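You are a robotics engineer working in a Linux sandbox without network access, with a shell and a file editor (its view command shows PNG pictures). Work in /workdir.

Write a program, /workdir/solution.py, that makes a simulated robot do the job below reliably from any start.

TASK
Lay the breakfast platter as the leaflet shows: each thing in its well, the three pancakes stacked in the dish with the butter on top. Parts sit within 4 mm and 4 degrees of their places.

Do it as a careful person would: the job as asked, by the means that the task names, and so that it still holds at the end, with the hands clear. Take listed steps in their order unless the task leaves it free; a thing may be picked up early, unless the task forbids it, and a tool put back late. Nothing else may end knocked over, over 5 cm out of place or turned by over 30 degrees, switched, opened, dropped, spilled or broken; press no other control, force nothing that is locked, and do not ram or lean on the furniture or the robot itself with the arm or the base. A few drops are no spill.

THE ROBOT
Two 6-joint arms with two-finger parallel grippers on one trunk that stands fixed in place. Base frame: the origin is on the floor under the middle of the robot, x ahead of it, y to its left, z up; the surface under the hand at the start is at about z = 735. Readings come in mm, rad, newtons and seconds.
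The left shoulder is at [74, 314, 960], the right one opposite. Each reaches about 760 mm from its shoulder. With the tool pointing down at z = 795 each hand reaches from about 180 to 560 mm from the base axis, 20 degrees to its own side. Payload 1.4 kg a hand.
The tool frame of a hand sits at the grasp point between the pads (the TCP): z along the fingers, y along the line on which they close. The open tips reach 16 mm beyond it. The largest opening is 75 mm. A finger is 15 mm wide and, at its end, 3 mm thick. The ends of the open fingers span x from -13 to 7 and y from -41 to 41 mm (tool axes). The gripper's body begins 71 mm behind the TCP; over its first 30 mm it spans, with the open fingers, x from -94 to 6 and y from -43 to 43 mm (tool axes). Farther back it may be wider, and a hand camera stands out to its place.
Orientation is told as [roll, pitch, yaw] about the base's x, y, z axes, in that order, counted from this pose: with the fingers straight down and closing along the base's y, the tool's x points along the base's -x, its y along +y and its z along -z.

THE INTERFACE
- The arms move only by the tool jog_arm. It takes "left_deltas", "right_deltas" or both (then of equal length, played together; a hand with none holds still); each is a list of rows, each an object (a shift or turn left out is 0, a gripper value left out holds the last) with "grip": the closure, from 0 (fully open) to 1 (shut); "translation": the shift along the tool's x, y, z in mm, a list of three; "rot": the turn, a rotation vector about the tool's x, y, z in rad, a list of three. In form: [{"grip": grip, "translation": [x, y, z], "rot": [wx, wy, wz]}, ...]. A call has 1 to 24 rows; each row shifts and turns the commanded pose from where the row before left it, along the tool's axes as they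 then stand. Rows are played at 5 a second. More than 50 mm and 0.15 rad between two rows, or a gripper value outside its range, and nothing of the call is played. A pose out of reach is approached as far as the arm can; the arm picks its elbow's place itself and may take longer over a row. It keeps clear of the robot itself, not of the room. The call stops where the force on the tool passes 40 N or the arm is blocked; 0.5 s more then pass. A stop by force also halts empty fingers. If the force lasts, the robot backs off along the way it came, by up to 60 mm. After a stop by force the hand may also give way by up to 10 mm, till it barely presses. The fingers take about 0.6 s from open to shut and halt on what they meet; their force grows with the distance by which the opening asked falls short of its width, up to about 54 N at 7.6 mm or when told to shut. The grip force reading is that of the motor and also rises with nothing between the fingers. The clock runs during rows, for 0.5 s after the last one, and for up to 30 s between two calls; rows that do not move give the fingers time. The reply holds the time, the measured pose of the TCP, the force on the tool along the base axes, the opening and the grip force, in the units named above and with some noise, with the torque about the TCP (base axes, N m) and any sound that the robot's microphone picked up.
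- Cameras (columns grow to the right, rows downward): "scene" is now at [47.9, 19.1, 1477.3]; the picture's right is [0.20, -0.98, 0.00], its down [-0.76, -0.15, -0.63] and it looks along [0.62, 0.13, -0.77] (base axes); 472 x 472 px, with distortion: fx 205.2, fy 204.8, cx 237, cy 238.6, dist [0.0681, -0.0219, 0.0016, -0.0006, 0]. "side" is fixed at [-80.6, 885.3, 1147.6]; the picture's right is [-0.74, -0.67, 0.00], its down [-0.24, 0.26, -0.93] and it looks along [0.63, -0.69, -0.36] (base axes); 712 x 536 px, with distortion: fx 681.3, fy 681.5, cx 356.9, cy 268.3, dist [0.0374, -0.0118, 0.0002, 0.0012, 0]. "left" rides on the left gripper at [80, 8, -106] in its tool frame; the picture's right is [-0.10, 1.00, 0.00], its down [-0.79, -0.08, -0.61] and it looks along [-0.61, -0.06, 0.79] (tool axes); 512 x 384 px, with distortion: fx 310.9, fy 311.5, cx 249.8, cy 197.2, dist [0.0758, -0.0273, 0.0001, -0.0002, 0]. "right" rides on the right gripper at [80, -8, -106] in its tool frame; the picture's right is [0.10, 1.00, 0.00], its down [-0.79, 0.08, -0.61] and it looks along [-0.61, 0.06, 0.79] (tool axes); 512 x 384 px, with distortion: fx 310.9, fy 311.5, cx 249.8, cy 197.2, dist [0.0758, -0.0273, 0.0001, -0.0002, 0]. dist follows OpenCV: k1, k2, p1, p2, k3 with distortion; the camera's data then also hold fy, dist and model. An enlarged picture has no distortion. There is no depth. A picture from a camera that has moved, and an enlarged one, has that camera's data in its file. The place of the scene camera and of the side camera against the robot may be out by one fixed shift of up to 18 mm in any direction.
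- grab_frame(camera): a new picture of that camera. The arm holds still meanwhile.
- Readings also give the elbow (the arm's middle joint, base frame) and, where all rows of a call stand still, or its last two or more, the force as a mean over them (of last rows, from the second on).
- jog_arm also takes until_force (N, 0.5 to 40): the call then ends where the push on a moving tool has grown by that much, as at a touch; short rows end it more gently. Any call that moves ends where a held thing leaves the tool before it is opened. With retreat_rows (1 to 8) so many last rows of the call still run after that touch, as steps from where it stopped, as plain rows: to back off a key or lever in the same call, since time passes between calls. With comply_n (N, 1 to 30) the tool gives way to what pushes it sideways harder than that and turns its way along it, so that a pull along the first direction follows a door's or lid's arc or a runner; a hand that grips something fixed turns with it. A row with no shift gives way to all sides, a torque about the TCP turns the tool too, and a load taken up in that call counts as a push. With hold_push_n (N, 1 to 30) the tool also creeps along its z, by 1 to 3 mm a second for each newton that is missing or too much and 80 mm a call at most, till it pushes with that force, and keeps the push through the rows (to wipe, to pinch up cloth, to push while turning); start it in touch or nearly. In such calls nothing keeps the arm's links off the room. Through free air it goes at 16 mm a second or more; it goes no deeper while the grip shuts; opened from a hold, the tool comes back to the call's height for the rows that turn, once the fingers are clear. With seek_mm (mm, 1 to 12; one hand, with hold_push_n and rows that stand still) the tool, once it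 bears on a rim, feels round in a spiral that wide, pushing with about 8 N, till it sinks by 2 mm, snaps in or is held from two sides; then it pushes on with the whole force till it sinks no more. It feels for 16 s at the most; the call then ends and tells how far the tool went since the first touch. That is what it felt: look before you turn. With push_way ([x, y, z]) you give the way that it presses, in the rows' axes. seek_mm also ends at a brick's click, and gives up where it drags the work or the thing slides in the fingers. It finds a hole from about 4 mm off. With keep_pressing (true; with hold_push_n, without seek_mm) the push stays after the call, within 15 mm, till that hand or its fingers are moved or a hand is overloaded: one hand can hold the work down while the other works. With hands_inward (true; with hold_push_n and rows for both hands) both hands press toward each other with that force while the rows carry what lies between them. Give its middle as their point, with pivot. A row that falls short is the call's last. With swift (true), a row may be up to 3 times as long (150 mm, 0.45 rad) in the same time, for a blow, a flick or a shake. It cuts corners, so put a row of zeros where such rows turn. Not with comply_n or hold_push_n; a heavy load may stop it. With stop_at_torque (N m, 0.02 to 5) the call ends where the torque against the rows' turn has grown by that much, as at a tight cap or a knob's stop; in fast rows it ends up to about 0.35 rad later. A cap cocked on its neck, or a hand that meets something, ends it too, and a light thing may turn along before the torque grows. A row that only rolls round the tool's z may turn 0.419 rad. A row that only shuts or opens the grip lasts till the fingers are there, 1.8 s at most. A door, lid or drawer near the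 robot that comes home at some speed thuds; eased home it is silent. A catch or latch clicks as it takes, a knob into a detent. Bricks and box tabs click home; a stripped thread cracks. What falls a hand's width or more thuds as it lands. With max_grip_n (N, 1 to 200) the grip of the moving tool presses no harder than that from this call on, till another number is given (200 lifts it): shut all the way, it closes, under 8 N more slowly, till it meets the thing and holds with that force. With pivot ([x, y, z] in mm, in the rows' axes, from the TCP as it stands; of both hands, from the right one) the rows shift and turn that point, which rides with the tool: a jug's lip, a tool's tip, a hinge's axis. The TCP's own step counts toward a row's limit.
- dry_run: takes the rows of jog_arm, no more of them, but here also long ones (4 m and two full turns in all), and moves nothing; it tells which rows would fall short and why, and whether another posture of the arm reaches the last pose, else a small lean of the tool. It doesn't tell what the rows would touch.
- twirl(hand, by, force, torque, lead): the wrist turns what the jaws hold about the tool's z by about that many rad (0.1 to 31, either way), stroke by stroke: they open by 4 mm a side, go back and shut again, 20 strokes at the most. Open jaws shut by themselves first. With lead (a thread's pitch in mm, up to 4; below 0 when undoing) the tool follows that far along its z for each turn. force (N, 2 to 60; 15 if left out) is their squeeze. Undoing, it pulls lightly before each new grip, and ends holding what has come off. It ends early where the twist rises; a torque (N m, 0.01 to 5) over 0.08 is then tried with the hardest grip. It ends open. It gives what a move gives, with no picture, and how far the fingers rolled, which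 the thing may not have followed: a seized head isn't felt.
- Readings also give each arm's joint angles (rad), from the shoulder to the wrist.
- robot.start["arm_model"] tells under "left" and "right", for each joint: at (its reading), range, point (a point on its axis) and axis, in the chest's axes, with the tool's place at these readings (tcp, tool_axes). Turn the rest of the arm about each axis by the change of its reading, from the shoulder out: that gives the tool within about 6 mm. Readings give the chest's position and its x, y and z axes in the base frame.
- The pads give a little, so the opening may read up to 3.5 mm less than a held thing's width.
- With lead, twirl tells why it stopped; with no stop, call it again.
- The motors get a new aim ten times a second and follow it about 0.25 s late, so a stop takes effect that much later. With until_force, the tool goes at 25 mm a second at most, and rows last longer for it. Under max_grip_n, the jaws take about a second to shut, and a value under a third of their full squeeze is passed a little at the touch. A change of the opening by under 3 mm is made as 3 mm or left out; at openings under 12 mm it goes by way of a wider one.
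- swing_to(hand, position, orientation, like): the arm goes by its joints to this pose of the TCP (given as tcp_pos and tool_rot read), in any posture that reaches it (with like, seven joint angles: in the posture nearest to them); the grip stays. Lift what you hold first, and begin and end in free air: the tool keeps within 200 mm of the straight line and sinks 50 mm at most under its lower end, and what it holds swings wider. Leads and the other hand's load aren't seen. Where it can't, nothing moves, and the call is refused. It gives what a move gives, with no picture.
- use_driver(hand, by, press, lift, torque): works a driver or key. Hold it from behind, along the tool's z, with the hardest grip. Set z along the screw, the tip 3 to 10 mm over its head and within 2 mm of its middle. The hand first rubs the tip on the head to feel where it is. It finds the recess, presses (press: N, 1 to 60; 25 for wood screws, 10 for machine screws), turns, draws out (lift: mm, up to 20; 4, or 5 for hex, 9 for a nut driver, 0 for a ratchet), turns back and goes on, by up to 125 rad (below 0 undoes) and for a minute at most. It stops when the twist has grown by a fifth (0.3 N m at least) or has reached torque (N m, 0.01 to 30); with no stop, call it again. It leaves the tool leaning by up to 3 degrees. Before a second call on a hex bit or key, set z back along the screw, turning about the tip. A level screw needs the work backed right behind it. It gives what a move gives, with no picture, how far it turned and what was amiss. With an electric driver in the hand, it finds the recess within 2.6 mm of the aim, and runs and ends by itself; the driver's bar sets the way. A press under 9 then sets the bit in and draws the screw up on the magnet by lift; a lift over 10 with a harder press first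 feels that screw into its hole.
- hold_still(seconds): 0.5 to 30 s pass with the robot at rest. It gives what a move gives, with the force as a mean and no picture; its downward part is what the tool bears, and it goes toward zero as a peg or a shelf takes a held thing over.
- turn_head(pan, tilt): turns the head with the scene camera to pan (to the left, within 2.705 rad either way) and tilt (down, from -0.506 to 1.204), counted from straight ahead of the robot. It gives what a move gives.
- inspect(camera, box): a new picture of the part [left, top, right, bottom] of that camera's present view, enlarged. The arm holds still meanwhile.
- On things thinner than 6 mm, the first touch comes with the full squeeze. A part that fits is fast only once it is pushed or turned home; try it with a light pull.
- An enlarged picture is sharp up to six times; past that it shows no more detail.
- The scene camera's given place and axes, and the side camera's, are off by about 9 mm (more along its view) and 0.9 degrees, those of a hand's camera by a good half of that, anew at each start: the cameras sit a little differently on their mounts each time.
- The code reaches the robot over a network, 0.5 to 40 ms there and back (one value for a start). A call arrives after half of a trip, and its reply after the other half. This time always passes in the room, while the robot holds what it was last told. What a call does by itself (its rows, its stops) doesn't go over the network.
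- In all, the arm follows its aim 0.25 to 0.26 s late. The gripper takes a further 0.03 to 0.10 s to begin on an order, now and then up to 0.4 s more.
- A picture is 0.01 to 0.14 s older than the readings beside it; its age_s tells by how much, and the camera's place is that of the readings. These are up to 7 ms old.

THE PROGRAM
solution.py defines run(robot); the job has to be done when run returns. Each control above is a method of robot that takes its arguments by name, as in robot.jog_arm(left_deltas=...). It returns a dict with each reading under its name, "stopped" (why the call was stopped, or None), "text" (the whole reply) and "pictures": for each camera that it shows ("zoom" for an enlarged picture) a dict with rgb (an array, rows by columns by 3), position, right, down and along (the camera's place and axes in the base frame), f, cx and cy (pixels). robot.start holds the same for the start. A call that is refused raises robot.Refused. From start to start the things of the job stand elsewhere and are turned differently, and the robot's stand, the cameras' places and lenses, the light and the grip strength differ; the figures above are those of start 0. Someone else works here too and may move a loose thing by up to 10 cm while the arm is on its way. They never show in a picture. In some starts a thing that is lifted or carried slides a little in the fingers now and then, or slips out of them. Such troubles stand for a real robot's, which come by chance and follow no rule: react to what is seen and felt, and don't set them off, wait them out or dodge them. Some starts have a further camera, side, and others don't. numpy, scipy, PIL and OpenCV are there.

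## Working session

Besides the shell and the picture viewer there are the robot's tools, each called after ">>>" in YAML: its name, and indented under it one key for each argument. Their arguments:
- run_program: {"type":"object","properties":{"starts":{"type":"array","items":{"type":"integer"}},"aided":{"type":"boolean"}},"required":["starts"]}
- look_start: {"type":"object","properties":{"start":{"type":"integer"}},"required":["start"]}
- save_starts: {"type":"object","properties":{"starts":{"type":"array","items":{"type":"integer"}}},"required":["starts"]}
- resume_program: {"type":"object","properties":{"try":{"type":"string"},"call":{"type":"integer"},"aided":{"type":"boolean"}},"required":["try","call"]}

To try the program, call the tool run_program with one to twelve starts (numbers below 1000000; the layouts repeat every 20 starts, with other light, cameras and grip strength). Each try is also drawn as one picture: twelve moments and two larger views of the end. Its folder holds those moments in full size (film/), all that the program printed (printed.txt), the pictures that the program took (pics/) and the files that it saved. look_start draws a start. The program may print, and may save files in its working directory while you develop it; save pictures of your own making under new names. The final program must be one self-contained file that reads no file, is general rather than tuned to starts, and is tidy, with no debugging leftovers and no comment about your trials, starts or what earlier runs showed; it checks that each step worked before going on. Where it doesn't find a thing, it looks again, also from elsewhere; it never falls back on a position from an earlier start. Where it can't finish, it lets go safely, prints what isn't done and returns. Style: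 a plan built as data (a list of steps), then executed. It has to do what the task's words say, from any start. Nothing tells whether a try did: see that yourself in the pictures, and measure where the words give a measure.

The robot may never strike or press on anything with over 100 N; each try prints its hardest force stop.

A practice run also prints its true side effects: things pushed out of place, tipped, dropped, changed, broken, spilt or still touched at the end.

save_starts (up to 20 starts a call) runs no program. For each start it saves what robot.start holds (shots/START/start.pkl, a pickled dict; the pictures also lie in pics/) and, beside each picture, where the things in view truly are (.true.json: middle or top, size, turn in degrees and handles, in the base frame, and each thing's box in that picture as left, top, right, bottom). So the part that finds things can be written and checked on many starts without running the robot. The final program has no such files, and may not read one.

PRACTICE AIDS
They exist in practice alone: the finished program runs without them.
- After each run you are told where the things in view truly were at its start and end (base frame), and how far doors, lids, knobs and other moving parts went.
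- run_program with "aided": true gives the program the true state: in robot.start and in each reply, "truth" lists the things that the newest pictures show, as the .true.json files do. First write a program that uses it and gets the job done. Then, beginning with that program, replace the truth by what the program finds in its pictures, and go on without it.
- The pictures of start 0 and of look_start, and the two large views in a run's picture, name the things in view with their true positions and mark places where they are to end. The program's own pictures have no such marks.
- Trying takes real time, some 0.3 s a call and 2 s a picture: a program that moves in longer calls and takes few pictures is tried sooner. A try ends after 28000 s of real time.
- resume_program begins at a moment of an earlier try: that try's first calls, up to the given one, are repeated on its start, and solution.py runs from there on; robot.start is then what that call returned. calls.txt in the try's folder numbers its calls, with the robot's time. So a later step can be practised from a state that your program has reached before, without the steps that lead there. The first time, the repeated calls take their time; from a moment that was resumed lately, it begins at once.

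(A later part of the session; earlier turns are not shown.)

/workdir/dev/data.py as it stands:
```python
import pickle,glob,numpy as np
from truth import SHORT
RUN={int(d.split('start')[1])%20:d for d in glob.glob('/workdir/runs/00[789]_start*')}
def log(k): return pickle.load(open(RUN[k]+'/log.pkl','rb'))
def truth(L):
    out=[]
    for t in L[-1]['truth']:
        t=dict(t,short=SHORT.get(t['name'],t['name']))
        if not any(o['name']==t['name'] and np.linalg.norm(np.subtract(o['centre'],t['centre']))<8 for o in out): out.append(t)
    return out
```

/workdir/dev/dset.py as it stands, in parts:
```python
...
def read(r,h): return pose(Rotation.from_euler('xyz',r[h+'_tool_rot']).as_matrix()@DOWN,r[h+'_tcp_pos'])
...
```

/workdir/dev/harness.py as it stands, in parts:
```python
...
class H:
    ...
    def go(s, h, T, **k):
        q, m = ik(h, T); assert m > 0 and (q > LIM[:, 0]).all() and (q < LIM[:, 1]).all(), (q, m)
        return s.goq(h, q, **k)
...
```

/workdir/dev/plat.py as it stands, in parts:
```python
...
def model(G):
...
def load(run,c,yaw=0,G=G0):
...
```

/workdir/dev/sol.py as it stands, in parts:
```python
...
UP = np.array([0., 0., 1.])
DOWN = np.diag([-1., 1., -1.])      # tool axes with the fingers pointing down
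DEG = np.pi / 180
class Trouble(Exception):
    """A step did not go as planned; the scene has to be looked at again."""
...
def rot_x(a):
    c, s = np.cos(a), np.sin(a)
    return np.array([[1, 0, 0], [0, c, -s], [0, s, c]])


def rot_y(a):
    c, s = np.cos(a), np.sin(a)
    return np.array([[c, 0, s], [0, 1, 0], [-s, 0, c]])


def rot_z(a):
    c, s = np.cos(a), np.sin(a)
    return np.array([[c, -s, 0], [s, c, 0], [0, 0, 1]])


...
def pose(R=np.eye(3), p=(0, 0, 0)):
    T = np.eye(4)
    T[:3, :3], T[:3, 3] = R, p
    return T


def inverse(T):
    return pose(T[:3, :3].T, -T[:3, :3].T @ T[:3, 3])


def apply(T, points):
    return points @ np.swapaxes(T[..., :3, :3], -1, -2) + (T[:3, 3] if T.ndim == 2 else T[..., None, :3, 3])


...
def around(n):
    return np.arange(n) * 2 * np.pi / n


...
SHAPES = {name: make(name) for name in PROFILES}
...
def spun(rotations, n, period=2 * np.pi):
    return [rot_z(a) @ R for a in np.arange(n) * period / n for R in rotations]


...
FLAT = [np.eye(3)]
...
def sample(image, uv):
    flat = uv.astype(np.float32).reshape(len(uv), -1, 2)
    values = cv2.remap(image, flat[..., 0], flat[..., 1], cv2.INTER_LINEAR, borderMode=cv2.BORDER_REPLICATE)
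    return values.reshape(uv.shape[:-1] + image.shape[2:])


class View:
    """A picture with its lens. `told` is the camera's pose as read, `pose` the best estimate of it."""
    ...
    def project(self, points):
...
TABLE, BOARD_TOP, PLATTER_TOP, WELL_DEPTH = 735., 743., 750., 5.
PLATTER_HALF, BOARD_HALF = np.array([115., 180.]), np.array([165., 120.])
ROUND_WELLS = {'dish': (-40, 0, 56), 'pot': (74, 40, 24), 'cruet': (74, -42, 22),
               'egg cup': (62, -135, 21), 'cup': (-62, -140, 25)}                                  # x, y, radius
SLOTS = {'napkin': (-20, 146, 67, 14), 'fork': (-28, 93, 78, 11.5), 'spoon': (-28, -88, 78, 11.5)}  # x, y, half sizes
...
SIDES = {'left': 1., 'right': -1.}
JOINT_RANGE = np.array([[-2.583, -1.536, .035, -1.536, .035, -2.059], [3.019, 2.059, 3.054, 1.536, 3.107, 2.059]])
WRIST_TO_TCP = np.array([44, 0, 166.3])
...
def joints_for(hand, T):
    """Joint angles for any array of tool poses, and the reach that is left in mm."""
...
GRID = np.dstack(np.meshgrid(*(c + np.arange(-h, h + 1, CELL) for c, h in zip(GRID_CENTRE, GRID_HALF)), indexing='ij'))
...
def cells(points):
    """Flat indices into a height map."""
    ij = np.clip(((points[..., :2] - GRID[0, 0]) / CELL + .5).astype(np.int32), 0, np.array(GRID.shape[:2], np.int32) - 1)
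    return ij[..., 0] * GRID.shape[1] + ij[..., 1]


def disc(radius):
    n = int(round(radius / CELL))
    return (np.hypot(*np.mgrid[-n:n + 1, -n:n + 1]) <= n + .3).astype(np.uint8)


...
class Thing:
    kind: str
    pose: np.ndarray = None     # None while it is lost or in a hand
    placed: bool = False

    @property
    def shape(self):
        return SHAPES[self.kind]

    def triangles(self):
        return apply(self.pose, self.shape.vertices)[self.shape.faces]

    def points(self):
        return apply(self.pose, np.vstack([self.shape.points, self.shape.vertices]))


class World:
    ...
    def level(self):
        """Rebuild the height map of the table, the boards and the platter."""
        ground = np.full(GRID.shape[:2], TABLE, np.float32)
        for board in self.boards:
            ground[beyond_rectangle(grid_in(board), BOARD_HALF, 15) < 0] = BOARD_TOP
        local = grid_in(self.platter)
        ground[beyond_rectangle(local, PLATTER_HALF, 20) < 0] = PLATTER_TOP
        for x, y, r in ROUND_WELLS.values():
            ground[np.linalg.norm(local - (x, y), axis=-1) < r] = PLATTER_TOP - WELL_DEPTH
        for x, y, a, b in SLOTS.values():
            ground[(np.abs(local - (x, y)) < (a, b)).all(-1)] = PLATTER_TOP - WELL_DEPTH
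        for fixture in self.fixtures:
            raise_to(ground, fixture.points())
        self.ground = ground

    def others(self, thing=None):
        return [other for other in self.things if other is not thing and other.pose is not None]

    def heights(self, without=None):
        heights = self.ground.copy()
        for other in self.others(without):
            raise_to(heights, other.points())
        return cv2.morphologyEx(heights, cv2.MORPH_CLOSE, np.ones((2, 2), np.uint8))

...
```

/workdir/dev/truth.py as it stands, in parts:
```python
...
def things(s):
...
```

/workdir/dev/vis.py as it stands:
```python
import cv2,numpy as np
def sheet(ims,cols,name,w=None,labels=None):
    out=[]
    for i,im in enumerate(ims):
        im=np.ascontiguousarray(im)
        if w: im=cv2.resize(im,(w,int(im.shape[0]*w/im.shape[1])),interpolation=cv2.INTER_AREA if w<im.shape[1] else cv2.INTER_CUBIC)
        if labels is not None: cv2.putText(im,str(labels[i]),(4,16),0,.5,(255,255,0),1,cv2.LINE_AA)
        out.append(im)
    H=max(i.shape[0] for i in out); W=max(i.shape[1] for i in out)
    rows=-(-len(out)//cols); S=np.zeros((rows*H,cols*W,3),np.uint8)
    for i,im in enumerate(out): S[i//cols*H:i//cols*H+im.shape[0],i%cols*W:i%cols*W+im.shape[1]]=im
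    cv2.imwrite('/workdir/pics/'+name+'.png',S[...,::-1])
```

View /workdir/pics/a.png

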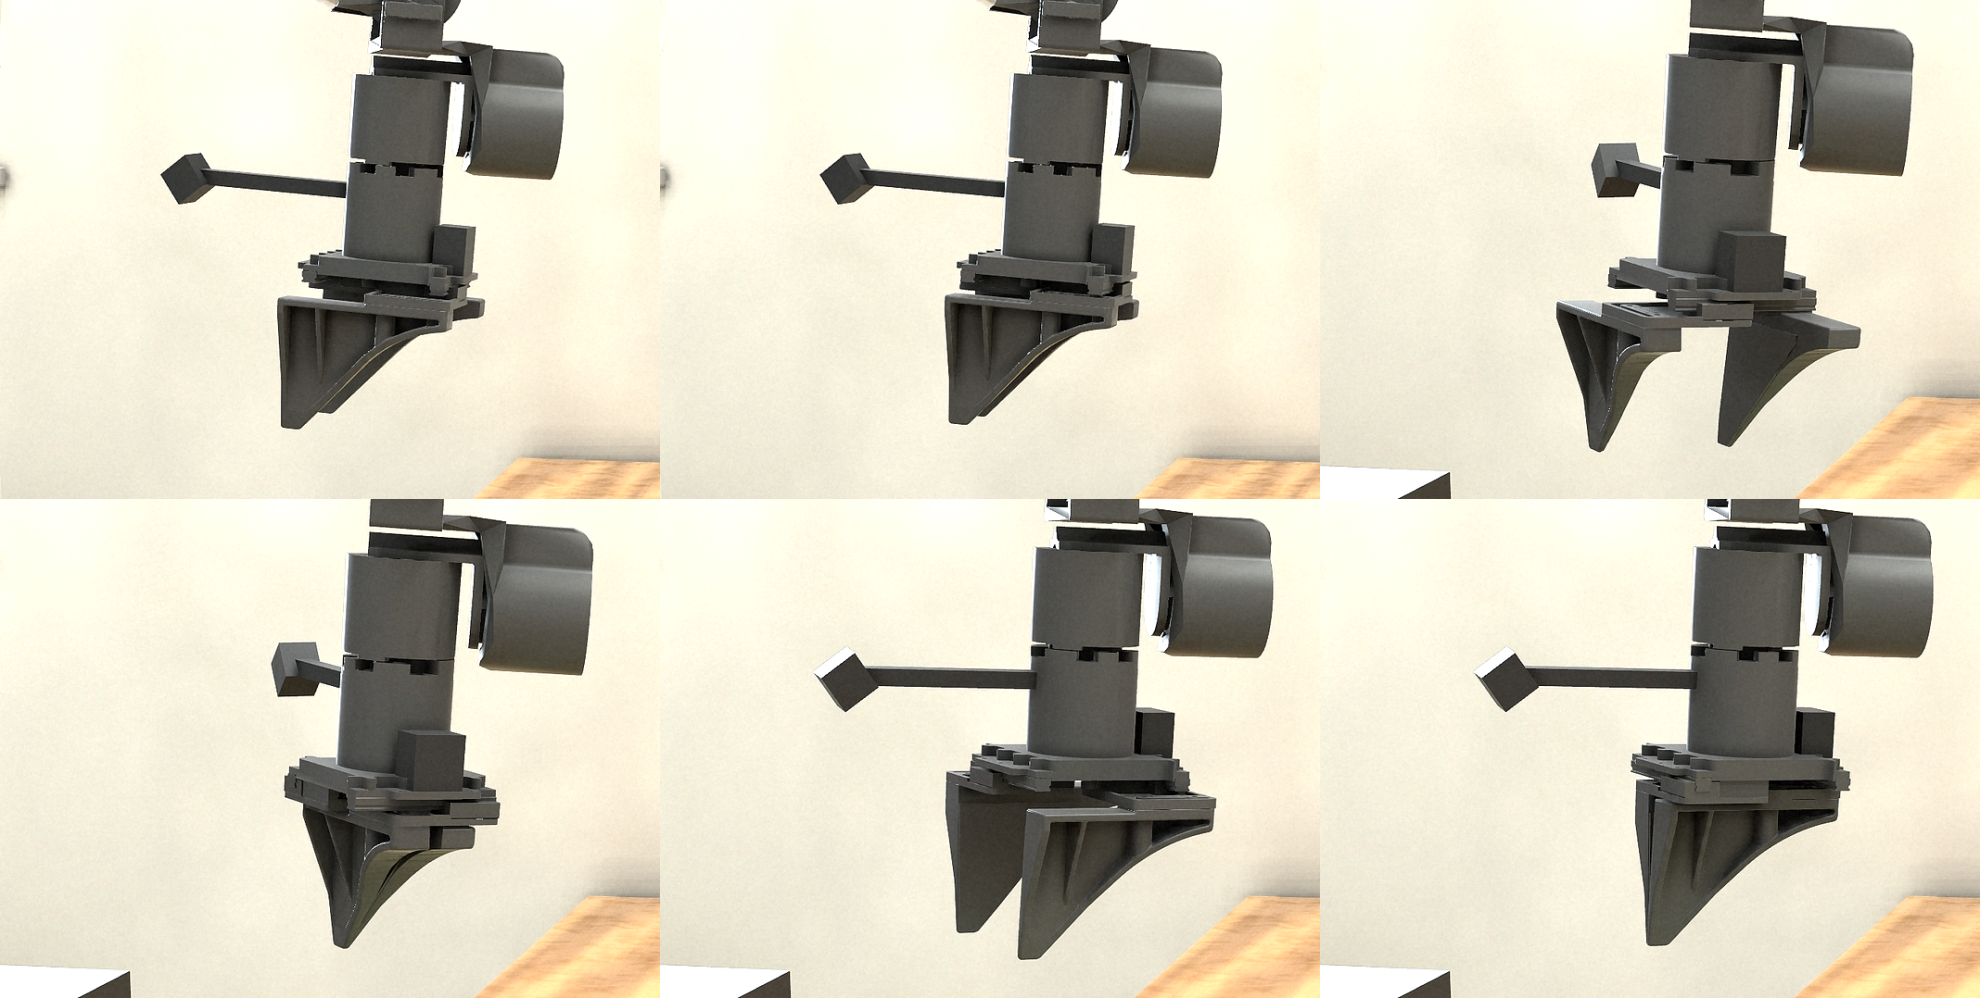

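View /workdir/pics/b.png

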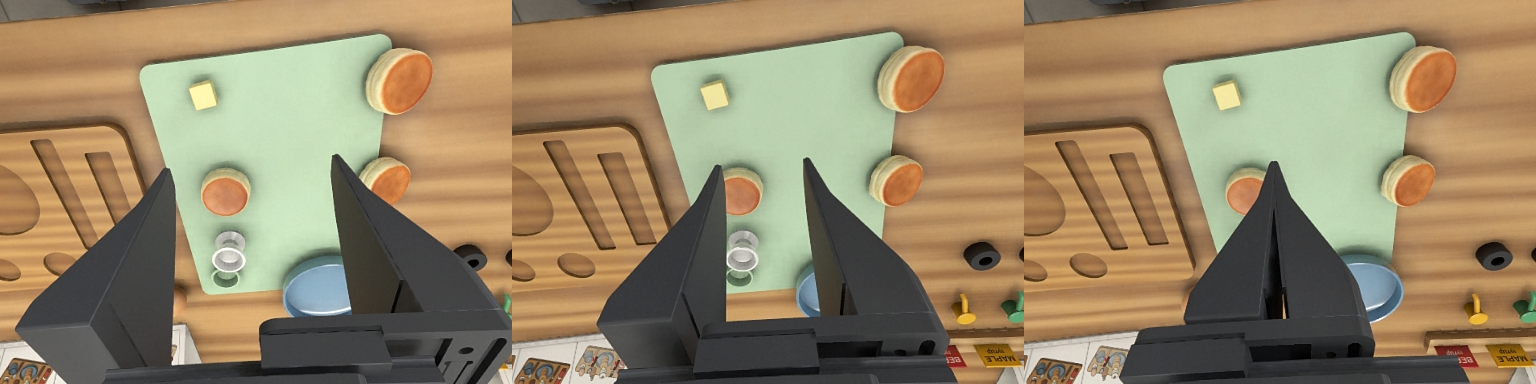

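```bash
cd /workdir/dev; cat > g2.py <<'E'
from dset import *
L=pickle.load(open('/workdir/runs/005_start17/log.pkl','rb'))
def ortho(v,T,o,a,b,ra,rb,s):
    u,w=np.meshgrid(np.arange(*ra,1/s),np.arange(*rb,1/s)); P=apply(T,o+u[...,None]*a+w[...,None]*b)
    im=np.clip(sample(v.rgb.astype(np.float32),v.project(P))*1.7,0,255).astype(np.uint8)
    for x in range(-200,200,10):
        c=(255,0,0) if x==0 else (0,160,255) if x%50==0 else (0,110,0)
        i=int((x-ra[0])*s); j=int((x-rb[0])*s)
        if 0<=i<im.shape[1]: im[::2,i]=c
        if 0<=j<im.shape[0]: im[j,::2]=c
    return im
X,Y,Z=np.eye(3); ims=[]
l=L[197]; T=read(L[196]['r'],'left'); v=View(l['pics']['zoom'],'side'); ims.append(ortho(v,T,-25*Y,-X,Z,(-110,130),(-210,30),3.3))
for i in (194,202):
    v=View(L[i]['pics']['left'],'left'); T=read(L[i-2]['r'],'left'); ims.append(ortho(v,T,6*X,Y,Z,(-90,90),(-100,40),3.3))
sheet([ims[0],np.vstack(ims[1:])],2,'a')
E
python g2.py
```

```text
(no output)
```

View /workdir/pics/a.png

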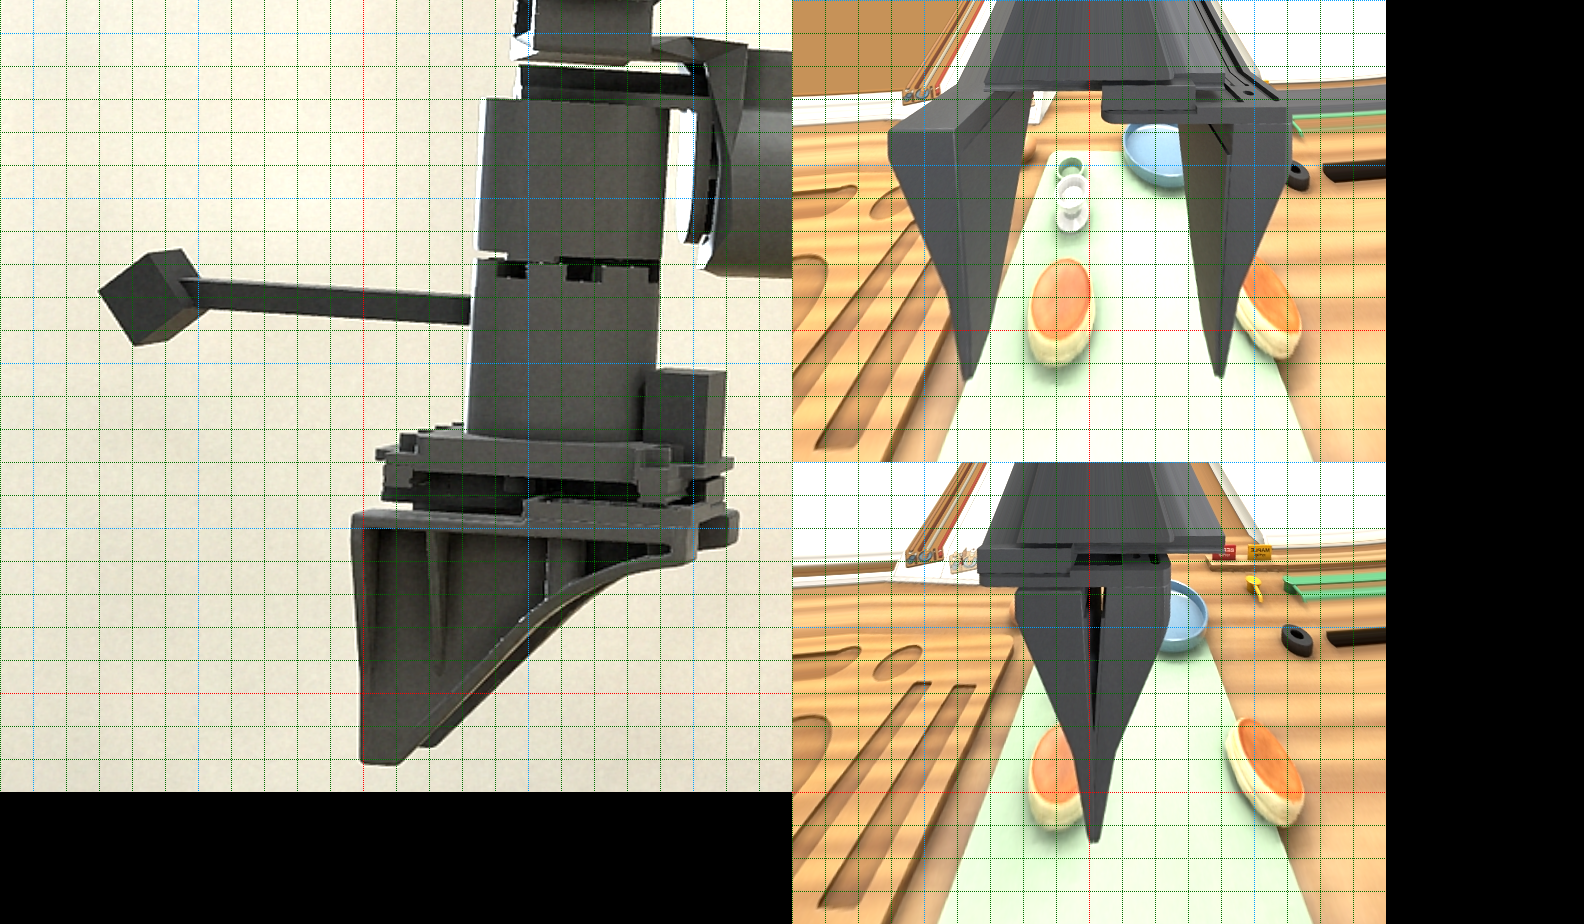

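```bash
cd /workdir/dev; cat > src/h_hand.py <<'E'


# ---------------------------------------------------------------- the hand's shape and its grasps

FULL_OPENING = 75.
# Sections through a finger, in tool axes: z, front edge x, back edge x, thickness.
FINGER = np.array([(16, 7, -6, 3), (6, 7.5, -14, 4.5), (-5, 8, -23, 6), (-15, 8.5, -32, 8), (-25, 9, -42, 12),
                   (-33, 9.5, -54, 15.5), (-41, 10, -68, 19), (-47, 10.5, -93, 22), (-62, 11, -94, 23)])
FINGER_POINTS = np.array([(x, y, z) for z, front, back, thick in FINGER
                          for x in np.linspace(back, front, int((front - back) / (7 + thick / 2)) + 2)
                          for y in ((0, thick) if z > 10 or x in (back, front) else (thick,))])
BODY_POINTS = np.array([(x, y, -66) for x in np.linspace(-96, 8, 6) for y in np.linspace(-43, 43, 5)]
                       + [(x, y, z) for x in (-100, 6) for y in (-43, -14, 14, 43) for z in (-82, -102)]
                       + [(x, 0, -111) for x in (20, 40, 60)]
                       + [(x, y, z) for x, z in ((71, -113), (88, -99), (103, -117)) for y in (-20, 0, 20)], float)
MOTOR_RADIUS = 42.


def finger_points(opening):
    one = FINGER_POINTS + (0, opening / 2, 0)
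    return np.vstack([one, one * (1, -1, 1)])


def motor_centres(hand, q, T):
    """The middles of the three wrist motors, for any array of joint angles and their tool poses."""
    azimuth, pitch = -SIDES[hand] * q[..., 0], q[..., 1:4].sum(-1, keepdims=True) - np.pi / 2
    radial = np.stack([np.cos(azimuth), np.sin(azimuth), 0 * azimuth], -1)
    wrist = T[..., :3, 3] - T[..., :3, :3] @ WRIST_TO_TCP
    return np.stack([wrist, wrist + 72 * (radial * np.sin(pitch) + UP * np.cos(pitch)),
                     wrist - 74 * (radial * np.cos(pitch) - UP * np.sin(pitch))], -2)


def hand_triangles(opening):
    """What hides things from the hand's own camera, slightly enlarged."""
    def skin(sections):
        rings = np.array([[(x0, y0, z), (x1, y0, z), (x1, y1, z), (x0, y1, z)] for z, x0, x1, y0, y1 in sections])
        a, b = rings[:-1], rings[1:]
        a2, b2 = np.roll(a, 1, 1), np.roll(b, 1, 1)
        return np.stack([a, a2, b, a2, b2, b], 2).reshape(-1, 3, 3)
    finger = skin([(z + 2, back - 1, front + 1, opening / 2 - 1 - z / 40, opening / 2 + thick + 2)
                   for z, front, back, thick in FINGER[[0, 3, 7, 8]]])
    faces = np.vstack([finger, finger * (1, -1, 1), skin([(z, -94, 10, -66, 66) for z in (-59, -100)])])
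    return np.vstack([faces, faces[:, ::-1]])


@dataclass
class Grasps:
    """The tool's poses in a thing's frame: [variant that the thing's symmetry makes equal, type of grasp]."""
    poses: np.ndarray
    cost: np.ndarray
    width: float
    force: float


def grasp_table(kind, width, force, spots, symmetry=1, steepest=140, frame=np.eye(3)):
    """Each spot is (x, y, height of the pads, least height of the tips, heading, lean of the wall, cost)."""
    poses, costs = [], []
    bottom = (SHAPES[kind].vertices @ frame)[:, 2].min()
    for x, y, height, floor, yaw, lean, cost in spots:
        for pitch in np.arange(-steepest, steepest + 1, 7 if steepest == 140 else 8) * DEG:
            R = rot_x(lean) @ rot_z(yaw) @ rot_y(pitch) @ DOWN
            drop = max(-R[2] @ corner for corner in ((7, 0, 8), (-6, 0, 8)))
            poses.append(pose(frame) @ pose(R, (x, y, bottom + max(height, floor + drop)) - 8 * R[:, 2]))
            costs.append(cost)
    variants = np.array([pose(rot_z(a)) for a in around(symmetry)])
    return Grasps(variants[:, None] @ np.array(poses), np.array(costs, float), width, force)


def along_bar(places, height, floor):
    return [(x, 0, height, floor, yaw, 0, cost) for x, cost in places for yaw in (0, np.pi)]


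def across(*levels):
    return [(0, 0, height, floor, 0, 0, cost) for height, floor, cost in levels]


GRASPS = {
    'dish': grasp_table('dish', 3.6, 200, [(0, 63.6, 20, 12.5, yaw, -6 * DEG, 0) for yaw in (0, np.pi)], 36, 48),
    'pancake': grasp_table('pancake', 56, 4, across((13, 4, 0), (17, 8, .7)), 36),
    'butter': grasp_table('butter', 22.2, 4, across((8, 3, 0)), 4, 48),
    'egg cup': grasp_table('egg cup', 42, 30, across((31, 0, 0)), 36),
    'egg': grasp_table('egg', 42.6, 10, across((24, 0, 0)), 36),
    'cruet': grasp_table('cruet', 41.6, 30, across((32, 0, 0), (42, 0, .5)), 36),
    'pot': grasp_table('pot', 46, 30, across((20, 9, 0), (30, 0, .5)), 36),
    'lid': grasp_table('lid', 14.6, 30, across((22, 14, 0)), 36),
    'cup': grasp_table('cup', 58, 30, [(0, 0, 38, 0, (base + a) * DEG, 0, abs(a) / 60)
                                       for base in (0, 180) for a in range(-30, 31, 10)]),
    'napkin': grasp_table('napkin', 32, 12, along_bar([(0, 0), (-28, .6), (28, .6)], 15, 7), 1, 48, rot_y(-np.pi / 2)),
    'fork': grasp_table('fork', 19.2, 30, along_bar([(-8, .2), (-25, 0), (-45, .5), (-62, 1)], 10, 6.5), 1, 48),
}
GRASPS['spoon'] = GRASPS['fork']
E
cat > src/i_planner.py <<'E'


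# ---------------------------------------------------------------- planning

SLAB_MAP = np.where((GRID[..., 0] < 160) & (np.abs(GRID[..., 1]) < 445), 868, 0).astype(np.float32)
CLUTTER_TOP = TABLE + 125
MOVE_COST = 3.


class Room:
    """What a hand has to keep clear of."""

    def __init__(self, world, without=None):
        self.heights = world.heights(without)
        self.solid = np.maximum.reduce([self.heights, world.leaflet, SLAB_MAP])
        self.feared = np.where(world.clutter, np.maximum(self.solid, CLUTTER_TOP), self.solid)
        self.grown = {}

    def gap(self, points, margin, feared=False):
        """The least height of the points above anything within `margin` mm of them."""
        if (margin, feared) not in self.grown:
            self.grown[margin, feared] = cv2.dilate(self.feared if feared else self.solid, disc(margin)).reshape(-1)
        return (points[..., 2] - self.grown[margin, feared][cells(points)]).min(-1)

    def hand_gap(self, hand, q, T, opening, margin, feared=False):
        """The same for a whole hand; its body and wrist are given more room than its fingers."""
        return np.minimum.reduce([self.gap(apply(T, finger_points(opening)), margin, feared),
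                                  self.gap(apply(T, BODY_POINTS), margin + 6, feared) - margin - 2,
                                  self.gap(motor_centres(hand, q, T), margin + 36, feared) - MOTOR_RADIUS - margin])


def posture(model, T):
    """Joint angles for tool poses, and a cost for lying near the arm's limits: infinite beyond them."""
    q, spare = joints_for(model.hand, inverse(model.base()) @ T)
    slack = np.minimum(q - model.values[2] - JOINT_RANGE[0], JOINT_RANGE[1] - q + model.values[2]).min(-1)
    cost = np.maximum(30 - spare, 0) / 25 + np.maximum(.25 - slack, 0) * 6
    return q, np.where((spare > 4) & (slack > .08), cost, np.inf)


def wide_opening(width):
    return min(width + 18, FULL_OPENING)


def narrow_opening(width):
    return width + 8


def strain(model, T, width, room):
    """How awkward it is to hold something of that width with the tool at each of the poses T."""
    q, cost = posture(model, T)
    cost = cost + 1.2 * (1 + T[..., 2, 2]) / .3 + 5 * np.abs(T[..., 2, 1])
    ok = np.isfinite(cost) & (T[..., 2, 2] < -.45) & (np.abs(T[..., 2, 1]) < .5)
    ok[ok] = room.hand_gap(model.hand, q[ok], T[ok], narrow_opening(width), 2) > .8
    q, T = q[ok], T[ok]
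    for opening, margin, feared, price in ((narrow_opening(width), 4, False, 2), (wide_opening(width), 4, False, 1),
                                           (wide_opening(width), 10, False, .4), (narrow_opening(width), 2, True, 2.5)):
        cost[ok] += price * (room.hand_gap(model.hand, q, T, opening, margin, feared) < .8)
    return np.where(ok, cost, np.inf)


LYING = spun([rot_y(np.pi / 2)], 12)
# How each kind may be put down on the way; upright if it is not listed.
RESTING_ATTITUDES = {'cup': spun(FLAT, 12), 'butter': spun(FLAT, 4, np.pi / 2), 'fork': spun(FLAT, 12), 'spoon': spun(FLAT, 12),
                     'napkin': LYING, 'cruet': FLAT + LYING, 'egg': FLAT + LYING}


def resting_places(world, thing, room, count=14):
    """Poses, well spread, at which a thing can be left for a moment; each with a cost."""
    shape, platter = thing.shape, world.platter
    high, low = cv2.dilate(room.feared, disc(8)).reshape(-1), cv2.erode(room.heights, disc(8)).reshape(-1)
    spots = apply(platter, np.insert(np.mgrid[-170:171:10, -400:401:10].reshape(2, -1).T, 2, 0, axis=1).astype(float))
    hollows = [apply(platter, np.array([x, y, -WELL_DEPTH])) for x, y, _ in ROUND_WELLS.values()]
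    hollows = [spot for spot in hollows if room.gap(spot[None], 14) > -1]
    places = []
    for R in RESTING_ATTITUDES.get(thing.kind, FLAT):
        points = shape.points[:150] @ R.T
        lift = -(shape.vertices @ R[2]).min()
        under = cells(spots[:, None] + points)
        level = high[under].max(1)
        flat = (level - low[under].min(1) < .5) & (level < PLATTER_TOP + 1) & world.on_table[under].all(1)
        free = np.c_[spots[flat, :2], level[flat]]
        chosen = []
        if len(free):
            nearest = 60 + np.abs(free[:, 1] - platter[1, 3]).max() - np.abs(free[:, 1] - platter[1, 3])
            while len(chosen) < count and nearest.max() > 30:
                chosen.append(free[nearest.argmax()])
                nearest = np.minimum(nearest, np.linalg.norm(free - chosen[-1], axis=1) * (1.3 - np.abs(free[:, 1] - platter[1, 3]) / 500))
        risk = 2. if thing.kind == 'egg' else .7 if thing.kind == 'cruet' and R[2, 2] < .5 else 0.
        places += [(pose(R, spot + lift * UP), risk) for spot in chosen]
        if thing.kind == 'egg':
            places += [(pose(R, spot + lift * UP), .5) for spot in hollows]
    return places


@dataclass
class Move:
    """One pick and place: the hand, the tool's pose in the thing's frame, and where the thing is to go."""
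    hand: str
    grasp: np.ndarray
    target: np.ndarray
    final: bool


def plan_move(world, models, thing, goal):
    """The first move of the easiest way to the goal, or to any resting place if there is no goal."""
    room, table = Room(world, thing), GRASPS[thing.kind]

    def strains(T):
        return np.array([strain(models[hand], T @ table.poses, table.width, room) for hand in SIDES])

    pick = strains(thing.pose) + table.cost
    for hand, tool in thing.failures:
        same = (np.einsum('ij,scij->sc', tool[:3, :3], (thing.pose @ table.poses)[..., :3, :3]) > 2.8)
        pick[list(SIDES).index(hand)] += 2.5 * same
    places = [] if goal is None else [(goal, 0.)]
    put = np.array([1.5 * strains(T).min(1) for T, _ in places]).reshape((-1,) + pick[:, 0].shape)
    if goal is None or (pick.min(1) + put[0]).min() > MOVE_COST + 2:
        stops = resting_places(world, thing, room)
        there = np.array([strains(T).min(1) + risk / 2 for T, risk in stops]).reshape((-1,) + put.shape[1:])
        onward = np.zeros(len(stops)) if goal is None else np.full(len(stops), np.inf)
        for _ in range(0 if goal is None else 3):
            best = np.concatenate([put, there + onward[:, None, None]]).min(0)
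            onward = (there + table.cost + best).min((1, 2)) + MOVE_COST
        places, put = places + stops, np.concatenate([put, there + onward[:, None, None]])
    total = pick.min(1) + put
    if not np.isfinite(total).any():
        raise Trouble(f'no way to move the {thing.kind}')
    place, hand, kind = np.unravel_index(total.argmin(), total.shape)
    move = Move(list(SIDES)[hand], table.poses[pick[hand, :, kind].argmin(), kind], places[place][0], places[place][0] is goal)
    move.cost = total.min()
    return move
E
python - <<'E'
s=open('/workdir/dev/src/g_world.py').read()
s=s.replace("    placed: bool = False\n","    placed: bool = False\n    failures: list = field(default_factory=list)    # hands and tool poses with which a grasp went wrong\n")
s=s.replace("        self.ground = ground\n","""        self.ground = ground
        front = np.mean([board[0, 3] - BOARD_HALF[0] for board in self.boards] or [self.platter[0, 3] - 170])
        self.on_table = (GRID[..., 0] > max(front, 190)).reshape(-1)
""")
open('/workdir/dev/src/g_world.py','w').write(s)
E
cat > p1.py <<'E'
from dset import *
import sys
REFP=pickle.load(open('refposes.pkl','rb'))
ORDER=['dish','pancake','pancake','pancake','butter','egg cup','cruet','pot','egg','lid','cup','napkin','spoon','fork']
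def goal(kind,n,P):
    z=SHAPES[kind].height/2-5; R=np.eye(3)
    if kind in ROUND_WELLS: x,y=ROUND_WELLS[kind][:2]
    if kind in SLOTS: x,y=SLOTS[kind][:2]
    if kind in('pancake','butter'): x,y=-40,0; z+=9.9+24*(n if kind=='pancake' else 3)
    if kind=='egg': x,y=62,-135; z+=24
    if kind=='lid': x,y=74,40; z+=34
    if kind=='cup': R=rot_z(-np.pi/2)
    if kind=='napkin': R=rot_y(np.pi/2); z=11
    return P@pose(R,(x,y,z))
for k in map(int,sys.argv[1:]):
    W=pickle.load(open(f'/tmp/W{k}.pkl','rb')); W.level(); found=W.things
    W.things=[Thing(*o) for o in REFP[k]]; models={h:MODELS[k,h] for h in SIDES}; out=[]; t0=time.time(); n=0
    for kind in set(ORDER):
        if sum(t.kind==kind for t in W.things)<ORDER.count(kind): W.things+=[Thing(kind,t.pose) for t in found if t.kind==kind and t.pose is not None and all(np.linalg.norm(t.pose[:3,3]-o.pose[:3,3])>20 for o in W.things)]; out.append('+'+kind)
    for kind in ORDER:
        th=next((t for t in W.things if t.kind==kind and not t.placed),None)
        if th is None: out.append('MISSING '+kind); continue
        if kind=='napkin': a=th.pose[:3,2]*np.sign(th.pose[0,2]); th.pose=pose(rot_z(np.arctan2(a[1],a[0]))@rot_y(np.arccos(a[2])),th.pose[:3,3])
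        G=goal(kind,n,W.platter); n+=kind=='pancake'; s=kind[:4]+':'
        try:
            for i in range(5):
                m=plan_move(W,models,th,G); s+=m.hand[0].upper()
                if i==0: c=m.cost
                th.pose=m.target
                if m.final: break
            s+='%.0f'%c
        except Trouble as e: s+='**FAIL**'
        th.pose=G; th.placed=True; out.append(s)
    print(k,' '.join(out),'%.0fs'%(time.time()-t0),flush=True)
E
cat > par.sh <<'E'
cd /workdir/dev; cat src/*.py > sol.py; export OMP_NUM_THREADS=1 OPENBLAS_NUM_THREADS=1; (python $1 0 1 2 3 4 5 6 7 8 9 > /tmp/a.txt 2>&1 & python $1 10 11 12 13 14 15 16 17 18 19 > /tmp/b.txt 2>&1; wait); cat /tmp/a.txt /tmp/b.txt
E
bash par.sh p1.py
```

```text
0 dish:L3 panc:L0 panc:L0 panc:L0 butt:L1 egg :L1 crue:RL9 pot:RL3 egg:LL14 lid:R4 cup:R1 napk:L1 spoo:RR8 fork:L2 8s
1 dish:L1 panc:L0 panc:L0 panc:L0 butt:L0 egg :L2 crue:R0 pot:R1 egg:R1 lid:R1 cup:R0 napk:R3 spoo:RR11 fork:R3 3s
2 dish:L1 panc:L0 panc:L0 panc:L0 butt:L0 egg :L1 crue:R1 pot:R2 egg:LRR13 lid:R2 cup:R0 napk:L1 spoo:RL8 fork:R5 6s
3 dish:L1 panc:L0 panc:L0 panc:L0 butt:L2 egg :L2 crue:R1 pot:R4 egg:LR10 lid:R3 cup:R0 napk:L2 spoo:R8 fork:R3 4s
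4 dish:L1 panc:L0 panc:L0 panc:L0 butt:**FAIL** egg :L0 crue:RL7 pot:R1 egg:L0 lid:R1 cup:R0 napk:L1 spoo:**FAIL** fork:RR5 5s
5 dish:L2 panc:L0 panc:L0 panc:L0 butt:L2 egg :L4 crue:RL11 pot:RL5 egg:R4 lid:R4 cup:R1 napk:RLL6 spoo:R12 fork:RL4 6s
6 dish:L1 panc:L0 panc:L0 panc:L0 butt:L0 egg :L4 crue:R1 pot:R2 egg:LR4 lid:R1 cup:R1 napk:R2 spoo:RR8 fork:RR4 5s
7 dish:L1 panc:L0 panc:L0 panc:L0 butt:**FAIL** egg :L0 crue:R0 pot:R1 egg:L6 lid:R1 cup:R0 napk:L1 spoo:**FAIL** fork:RR6 5s
8 dish:L1 panc:L0 panc:L0 panc:L0 butt:L1 egg :L2 crue:R1 pot:RL3 egg:R4 lid:R2 cup:R1 napk:L2 spoo:RR8 fork:R4 4s
9 dish:L1 panc:L0 panc:L0 panc:L0 butt:L0 egg :L3 crue:RL8 pot:R0 egg:LR4 lid:R0 cup:R0 napk:R0 spoo:RL8 fork:R2 6s
10 dish:L1 panc:L0 panc:L0 panc:L0 butt:L1 egg :L2 crue:R0 pot:R0 egg:R4 lid:R0 cup:R0 napk:R2 spoo:**FAIL** fork:R2 3s
11 dish:L3 panc:L1 panc:L0 panc:L0 butt:L0 egg :L1 crue:R2 pot:RL4 egg:L4 lid:R4 cup:R1 napk:L2 spoo:R12 fork:RL7 3s
12 dish:L1 panc:L0 panc:L0 panc:L0 butt:L1 egg :L2 crue:R0 pot:R0 egg:LR4 lid:R0 cup:R0 napk:R0 spoo:**FAIL** fork:R2 4s
13 dish:L3 panc:L0 panc:L0 panc:L0 butt:L1 egg :L3 crue:R3 pot:RL6 egg:**FAIL** lid:R5 cup:R1 napk:L6 spoo:R12 fork:RL7 5s
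14 dish:L1 panc:L0 panc:L0 panc:L0 butt:L0 egg :L1 crue:R0 pot:R0 egg:LLR11 lid:R0 cup:R0 napk:R2 spoo:**FAIL** fork:R2 5s
15 dish:L1 panc:L0 panc:L0 panc:L0 butt:L3 egg :L1 crue:RL8 pot:R0 egg:LR4 lid:R0 cup:R0 napk:R1 spoo:**FAIL** fork:R2 6s
16 dish:L1 panc:L0 panc:L0 panc:L0 butt:L1 egg :R1 crue:R0 pot:R1 egg:LLR15 lid:R1 cup:R0 napk:R1 spoo:RL7 fork:R1 5s
17 dish:L1 panc:L0 panc:L0 panc:L1 butt:L0 egg :L1 crue:R1 pot:R3 egg:LL10 lid:R2 cup:R1 napk:L2 spoo:RL9 fork:R3 4s
18 dish:L1 panc:L0 panc:L0 panc:L0 butt:L0 egg :R2 crue:R0 pot:R0 egg:R1 lid:R1 cup:R0 napk:R1 spoo:RR9 fork:R2 3s
19 dish:L1 panc:L0 panc:L0 panc:L0 butt:L0 egg :R1 crue:RL7 pot:R1 egg:LR4 lid:R1 cup:R0 napk:L3 spoo:RR11 fork:R3 6s
```

```bash
cd /workdir/dev; sed -i 's/\[(-8, .2), (-25, 0), (-45, .5), (-62, 1)\]/[(1, .4), (-10, .1), (-25, 0), (-45, .5), (-66, 1)]/' src/h_hand.py; cat src/*.py > sol.py; cat > p2.py <<'E'
from dset import *
REFP=pickle.load(open('refposes.pkl','rb'))
for k,kind in ((4,'butter'),(7,'butter'),(4,'spoon'),(7,'spoon'),(10,'spoon'),(12,'spoon'),(14,'spoon'),(15,'spoon'),(13,'egg')):
    W=pickle.load(open(f'/tmp/W{k}.pkl','rb')); W.level(); W.things=[Thing(*o) for o in REFP[k] if o[0] in (kind,'fork')]
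    th=next(t for t in W.things if t.kind==kind); room=Room(W,th); tb=GRASPS[kind]; print(k,kind,th.pose[:3,3],th.pose[:3,0],th.pose[:3,2],W.platter[:2,3])
    for h in SIDES:
        m=MODELS[k,h]; T=(th.pose@tb.poses).reshape(-1,4,4); q,c=posture(m,T); ok=np.isfinite(c)&(T[:,2,2]<-.45)&(np.abs(T[:,2,1])<.5)
        if not ok.any(): continue
        q,T=q[ok],T[ok]; g=np.c_[room.gap(apply(T,finger_points(tb.width+8)),2),room.gap(apply(T,BODY_POINTS),8)-4,room.gap(motor_centres(h,q,T),38)-44]
        i=g.min(1).argmax(); print('   ',h,ok.sum(),(g.min(1)>.8).sum(),g[i],T[i,:3,2],T[i,:3,0],m.base()[:3,3])
E
python p2.py; bash par.sh p1.py | sed 's/panc:L[01] //g' | cut -c1-150
```

```text
4 butter [195.01 308.02 750.01] [-0.98 -0.17  0.  ] [-0.  0.  1.] [365.  75.]
    left 29 3 [ 2.37 20.14 53.93] [-0.52 -0.09 -0.85] [-0.84 -0.15  0.53] [ 6.72 -3.91 -4.41]
    right 2 0 [-43.3  -64.3   64.96] [-0.11  0.63 -0.77] [ 0.13 -0.76 -0.64] [12.04 -4.92 -3.48]
7 butter [183.11 286.02 746.98] [-0.96 -0.15 -0.23] [-0.27  0.48  0.84] [365.  75.]
    left 15 0 [-13.72 -11.43  23.83] [-0.53 -0.43 -0.73] [-0.84  0.26  0.47] [10.74  0.51 -3.27]
4 spoon [ 210.94 -398.93  750.79] [-0.07 -1.    0.01] [0.   0.01 1.  ] [365.  75.]
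    left 3 3 [  5.89  17.57 105.17] [-0.05 -0.75 -0.66] [ 0.04  0.66 -0.75] [ 6.72 -3.91 -4.41]
    right 104 44 [ 14.37  39.78 106.82] [-0.03 -0.41 -0.91] [-0.06 -0.91  0.41] [12.04 -4.92 -3.48]
7 spoon [ 237.81 -317.95  750.61] [-0.41  0.91  0.01] [0.01 0.   1.  ] [365.  75.]
    left 5 0 [  5.94 -81.57 117.34] [ 0.25 -0.59 -0.77] [-0.32  0.7  -0.64] [10.74  0.51 -3.27]
    right 94 51 [ 13.67  79.97 151.18] [ 0.1  -0.25 -0.96] [-0.4   0.88 -0.27] [-9.64  6.47 -1.23]
10 spoon [ 186.16 -467.98  750.5 ] [ 0.04 -1.    0.  ] [-0.01  0.    1.  ] [365. -25.]
    right 60 13 [  9.76  13.38 115.89] [-0.01  0.27 -0.96] [-0.04  0.96  0.27] [26.9  -1.47 -2.91]
12 spoon [ 281.1  -379.99  750.76] [ 1.   -0.03  0.  ] [-0.   -0.01  1.  ] [365. -25.]
    right 54 23 [  6.29  71.13 127.52] [-0.14  0.01 -0.99] [-0.99  0.03  0.14] [ 6.76  5.04 -0.22]
14 spoon [ 287.21 -329.87  751.08] [ 1.   -0.07  0.  ] [-0.  0.  1.] [365.  25.]
    right 50 24 [  6.63  62.3  127.16] [-0.13  0.01 -0.99] [-0.99  0.07  0.13] [27.78  2.7  -2.91]
15 spoon [ 277.94 -386.41  750.9 ] [ 1.   -0.07  0.  ] [-0.   -0.01  1.  ] [353. -29.]
    right 51 22 [  6.42  70.92 127.29] [-0.14  0.02 -0.99] [-0.99  0.07  0.14] [26.47 -3.82 -0.66]
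13 egg [651.86 205.84 753.94] [ 0.38 -0.26  0.88] [ 0.08 -0.95 -0.32] [515.  75.]
    left 34 0 [-11.6   46.9  124.75] [ 0.3  -0.05 -0.95] [-0.04 -1.    0.04] [15.45 -5.05 -4.33]
0 dish:L3 butt:L1 egg :L1 crue:RL9 pot:RL3 egg:LL14 lid:R4 cup:R1 napk:L1 spoo:R7 fork:L2 7s
1 dish:L1 butt:L0 egg :L2 crue:R0 pot:R1 egg:R1 lid:R1 cup:R0 napk:R3 spoo:RR10 fork:R3 3s
2 dish:L1 butt:L0 egg :L1 crue:R1 pot:R2 egg:LRR13 lid:R2 cup:R0 napk:L1 spoo:RL7 fork:R5 5s
3 dish:L1 butt:L2 egg :L2 crue:R1 pot:R4 egg:LR10 lid:R3 cup:R0 napk:L2 spoo:R7 fork:R3 3s
4 dish:L1 butt:**FAIL** egg :L0 crue:RL7 pot:R1 egg:L0 lid:R1 cup:R0 napk:L1 spoo:**FAIL** fork:RR5 5s
5 dish:L2 butt:L2 egg :L4 crue:RL11 pot:RL5 egg:R4 lid:R4 cup:R1 napk:RLL6 spoo:R11 fork:RL4 6s
6 dish:L1 butt:L0 egg :L4 crue:R1 pot:R2 egg:LR4 lid:R1 cup:R1 napk:R2 spoo:R7 fork:RR4 4s
7 dish:L1 butt:**FAIL** egg :L0 crue:R0 pot:R1 egg:L6 lid:R1 cup:R0 napk:L1 spoo:**FAIL** fork:RL6 4s
8 dish:L1 butt:L1 egg :L2 crue:R1 pot:RL3 egg:R4 lid:R2 cup:R1 napk:L2 spoo:RL8 fork:R4 3s
9 dish:L1 butt:L0 egg :L3 crue:RL8 pot:R0 egg:LR4 lid:R0 cup:R0 napk:R0 spoo:RL6 fork:R2 5s
10 dish:L1 butt:L1 egg :L2 crue:R0 pot:R0 egg:R4 lid:R0 cup:R0 napk:R2 spoo:RL12 fork:R2 3s
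11 dish:L3 butt:L0 egg :L1 crue:R2 pot:RL4 egg:L4 lid:R4 cup:R1 napk:L2 spoo:R11 fork:RL8 3s
12 dish:L1 butt:L1 egg :L2 crue:R0 pot:R0 egg:LR4 lid:R0 cup:R0 napk:R0 spoo:RL11 fork:R2 4s
13 dish:L3 butt:L1 egg :L3 crue:R3 pot:RL6 egg:**FAIL** lid:R5 cup:R1 napk:L6 spoo:RR12 fork:RL7 5s
14 dish:L1 butt:L0 egg :L1 crue:R0 pot:R0 egg:LLR11 lid:R0 cup:R0 napk:R2 spoo:**FAIL** fork:R2 5s
15 dish:L1 butt:L3 egg :L1 crue:RL8 pot:R0 egg:LR4 lid:R0 cup:R0 napk:R1 spoo:**FAIL** fork:R2 5s
16 dish:L1 butt:L1 egg :R1 crue:R0 pot:R1 egg:LLR15 lid:R1 cup:R0 napk:R1 spoo:RL7 fork:R1 5s
17 dish:L1 butt:L0 egg :L1 crue:R1 pot:R3 egg:LL10 lid:R2 cup:R1 napk:L2 spoo:RL8 fork:R3 4s
18 dish:L1 butt:L0 egg :R2 crue:R0 pot:R0 egg:R1 lid:R1 cup:R0 napk:R1 spoo:RR8 fork:R2 3s
19 dish:L1 butt:L0 egg :R1 crue:RL7 pot:R1 egg:LR4 lid:R1 cup:R0 napk:L3 spoo:RR11 fork:R2 6s
```

```bash
cd /workdir/dev; cat > p2.py <<'E'
from dset import *
import sys; sys.argv=sys.argv[:1]
from p1 import goal,ORDER
REFP=pickle.load(open('refposes.pkl','rb'))
def show(W,th,P,k):
    room=Room(W,th); tb=GRASPS[th.kind]
    for h in SIDES:
        m=MODELS[k,h]; T=(P@tb.poses).reshape(-1,4,4); q,c=posture(m,T); ok=np.isfinite(c)&(T[:,2,2]<-.45)&(np.abs(T[:,2,1])<.5)
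        if not ok.any(): continue
        q,T=q[ok],T[ok]; fp=finger_points(tb.width+8); g=np.c_[room.gap(apply(T,fp),2),room.gap(apply(T,BODY_POINTS),8)-4,room.gap(motor_centres(h,q,T),38)-44]
        for i in np.argsort(-g.min(1))[:3]:
            j=room.gap(apply(T[i],fp)[:,None],2).argmin()
            print('   ',h,ok.sum(),(g.min(1)>.8).sum(),g[i],'z',T[i,:3,2],'x',T[i,:3,0],'tcp',apply(inverse(W.platter),T[i,:3,3]),'worst',fp[j],apply(inverse(W.platter)@T[i],fp[j]))
for k in (14,3):
    W=pickle.load(open(f'/tmp/W{k}.pkl','rb')); W.level(); W.things=[Thing(c,goal(c,min(max(i-1,0),2),W.platter)) for i,c in enumerate(ORDER[:-1])]
    print(k); show(W,W.things[-1],W.things[-1].pose,k)
for k,kind in ((4,'butter'),(13,'egg')):
    W=pickle.load(open(f'/tmp/W{k}.pkl','rb')); W.level(); W.things=[Thing(*o) for o in REFP[k] if o[0]==kind]; th=W.things[0]; print(k); show(W,th,th.pose,k); print(apply(inverse(W.platter),th.pose[:3,3]),W.clutter.reshape(-1)[cells(th.pose[:3,3])])
E
python p2.py
```

```text
14
    left 60 0 [-5.07 -5.5  65.87] z [ 0.  0. -1.] x [-1.  0.  0.] tcp [-27.  -88.   17.5] worst [-93.  -35.6 -47. ] [  66.  -123.6   64.5]
    left 60 0 [-10.9   19.84  77.53] z [ 0.14  0.   -0.99] x [-0.99  0.   -0.14] tcp [-28.11 -88.    18.32] worst [  9.  -25.6 -25. ] [ -40.51 -113.6    41.82]
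    left 60 0 [-13.44  22.25  93.  ] z [ 0.28  0.   -0.96] x [-0.96  0.   -0.28] tcp [-29.21 -88.    18.81] worst [  9.  -25.6 -25. ] [ -44.75 -113.6    40.36]
    right 64 0 [-5.07 -5.5  53.7 ] z [ 0.  0. -1.] x [-1.  0.  0.] tcp [-27.  -88.   17.5] worst [-93.  -35.6 -47. ] [  66.  -123.6   64.5]
    right 64 0 [-10.9   19.84  66.86] z [ 0.14  0.   -0.99] x [-0.99  0.   -0.14] tcp [-28.11 -88.    18.32] worst [  9.  -25.6 -25. ] [ -40.51 -113.6    41.82]
    right 64 0 [-13.44  22.25  93.  ] z [ 0.28  0.   -0.96] x [-0.96  0.   -0.28] tcp [-29.21 -88.    18.81] worst [  9.  -25.6 -25. ] [ -44.75 -113.6    40.36]
3
    left 36 4 [  1.5   29.26 132.38] z [ 0.74  0.   -0.67] x [-0.67  0.   -0.74] tcp [-99.95 -88.    17.41] worst [ 7.  13.6 16. ] [-92.74 -74.4    1.5 ]
    left 36 4 [  1.5   45.78 111.73] z [ 0.53  0.   -0.85] x [-0.85  0.   -0.53] tcp [-98.24 -88.    18.78] worst [ 7.  13.6 16. ] [-95.7 -74.4   1.5]
    left 36 4 [  1.5   35.12 111.2 ] z [ 0.41  0.   -0.91] x [-0.91  0.   -0.41] tcp [-97.25 -88.    18.96] worst [ 7.  13.6 16. ] [-97.14 -74.4    1.5 ]
    right 43 4 [  1.5   45.78 139.13] z [ 0.53  0.   -0.85] x [-0.85  0.   -0.53] tcp [-98.24 -88.    18.78] worst [ 7.  13.6 16. ] [-95.7 -74.4   1.5]
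    right 43 4 [ 1.5  35.12 88.07] z [ 0.41  0.   -0.91] x [-0.91  0.   -0.41] tcp [-97.25 -88.    18.96] worst [ 7.  13.6 16. ] [-97.14 -74.4    1.5 ]
    right 43 4 [  1.5   29.26 132.38] z [ 0.74  0.   -0.67] x [-0.67  0.   -0.74] tcp [-99.95 -88.    17.41] worst [ 7.  13.6 16. ] [-92.74 -74.4    1.5 ]
4
    left 29 3 [ 2.37 20.14 53.93] z [-0.52 -0.09 -0.85] x [-0.84 -0.15  0.53] tcp [-165.81  233.78   12.16] worst [-6.  18.1 16. ] [-172.29  250.99   -4.63]
    left 29 3 [ 2.37 16.67 79.37] z [-0.4  -0.07 -0.91] x [-0.9  -0.16  0.41] tcp [-166.78  233.61   12.46] worst [-6.  18.1 16. ] [-170.93  251.23   -4.63]
    left 29 3 [  2.37   9.84 102.45] z [-0.27 -0.05 -0.96] x [-0.95 -0.17  0.28] tcp [-167.81  233.43   12.44] worst [-6.  18.1 16. ] [-169.61  251.46   -4.63]
    right 2 0 [-43.3  -64.3   64.96] z [-0.11  0.63 -0.77] x [ 0.13 -0.76 -0.64] tcp [-169.1   227.98   12.17] worst [-41.25  37.1  -47.  ] [-205.88  223.04   74.7 ]
    right 2 0 [-44.54 -72.34 126.48] z [-0.13  0.73 -0.67] x [ 0.12 -0.66 -0.74] tcp [-168.96  227.19   11.33] worst [-41.25  37.1  -47.  ] [-204.23  213.66   73.46]
[-169.99  233.02    0.01] False
13
    left 34 0 [-11.6   46.9  124.75] z [ 0.3  -0.05 -0.95] x [-0.04 -1.    0.04] tcp [134.19 134.21  12.53] worst [-6.  28.3 16. ] [112.36 140.03 -11.6 ]
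    left 34 0 [-11.65  57.81 128.66] z [ 0.3  -0.05 -0.95] x [ 0.04  1.   -0.04] tcp [134.19 134.21  12.53] worst [  7.  -28.3  16. ] [112.4  141.02 -11.65]
    left 34 0 [-11.83  57.46 129.57] z [ 0.31  0.07 -0.95] x [-0.   -1.   -0.07] tcp [134.17 133.23  12.51] worst [ 7.  28.3 16. ] [112.12 128.03 -11.83]
[136.86 130.84   3.94] False
```

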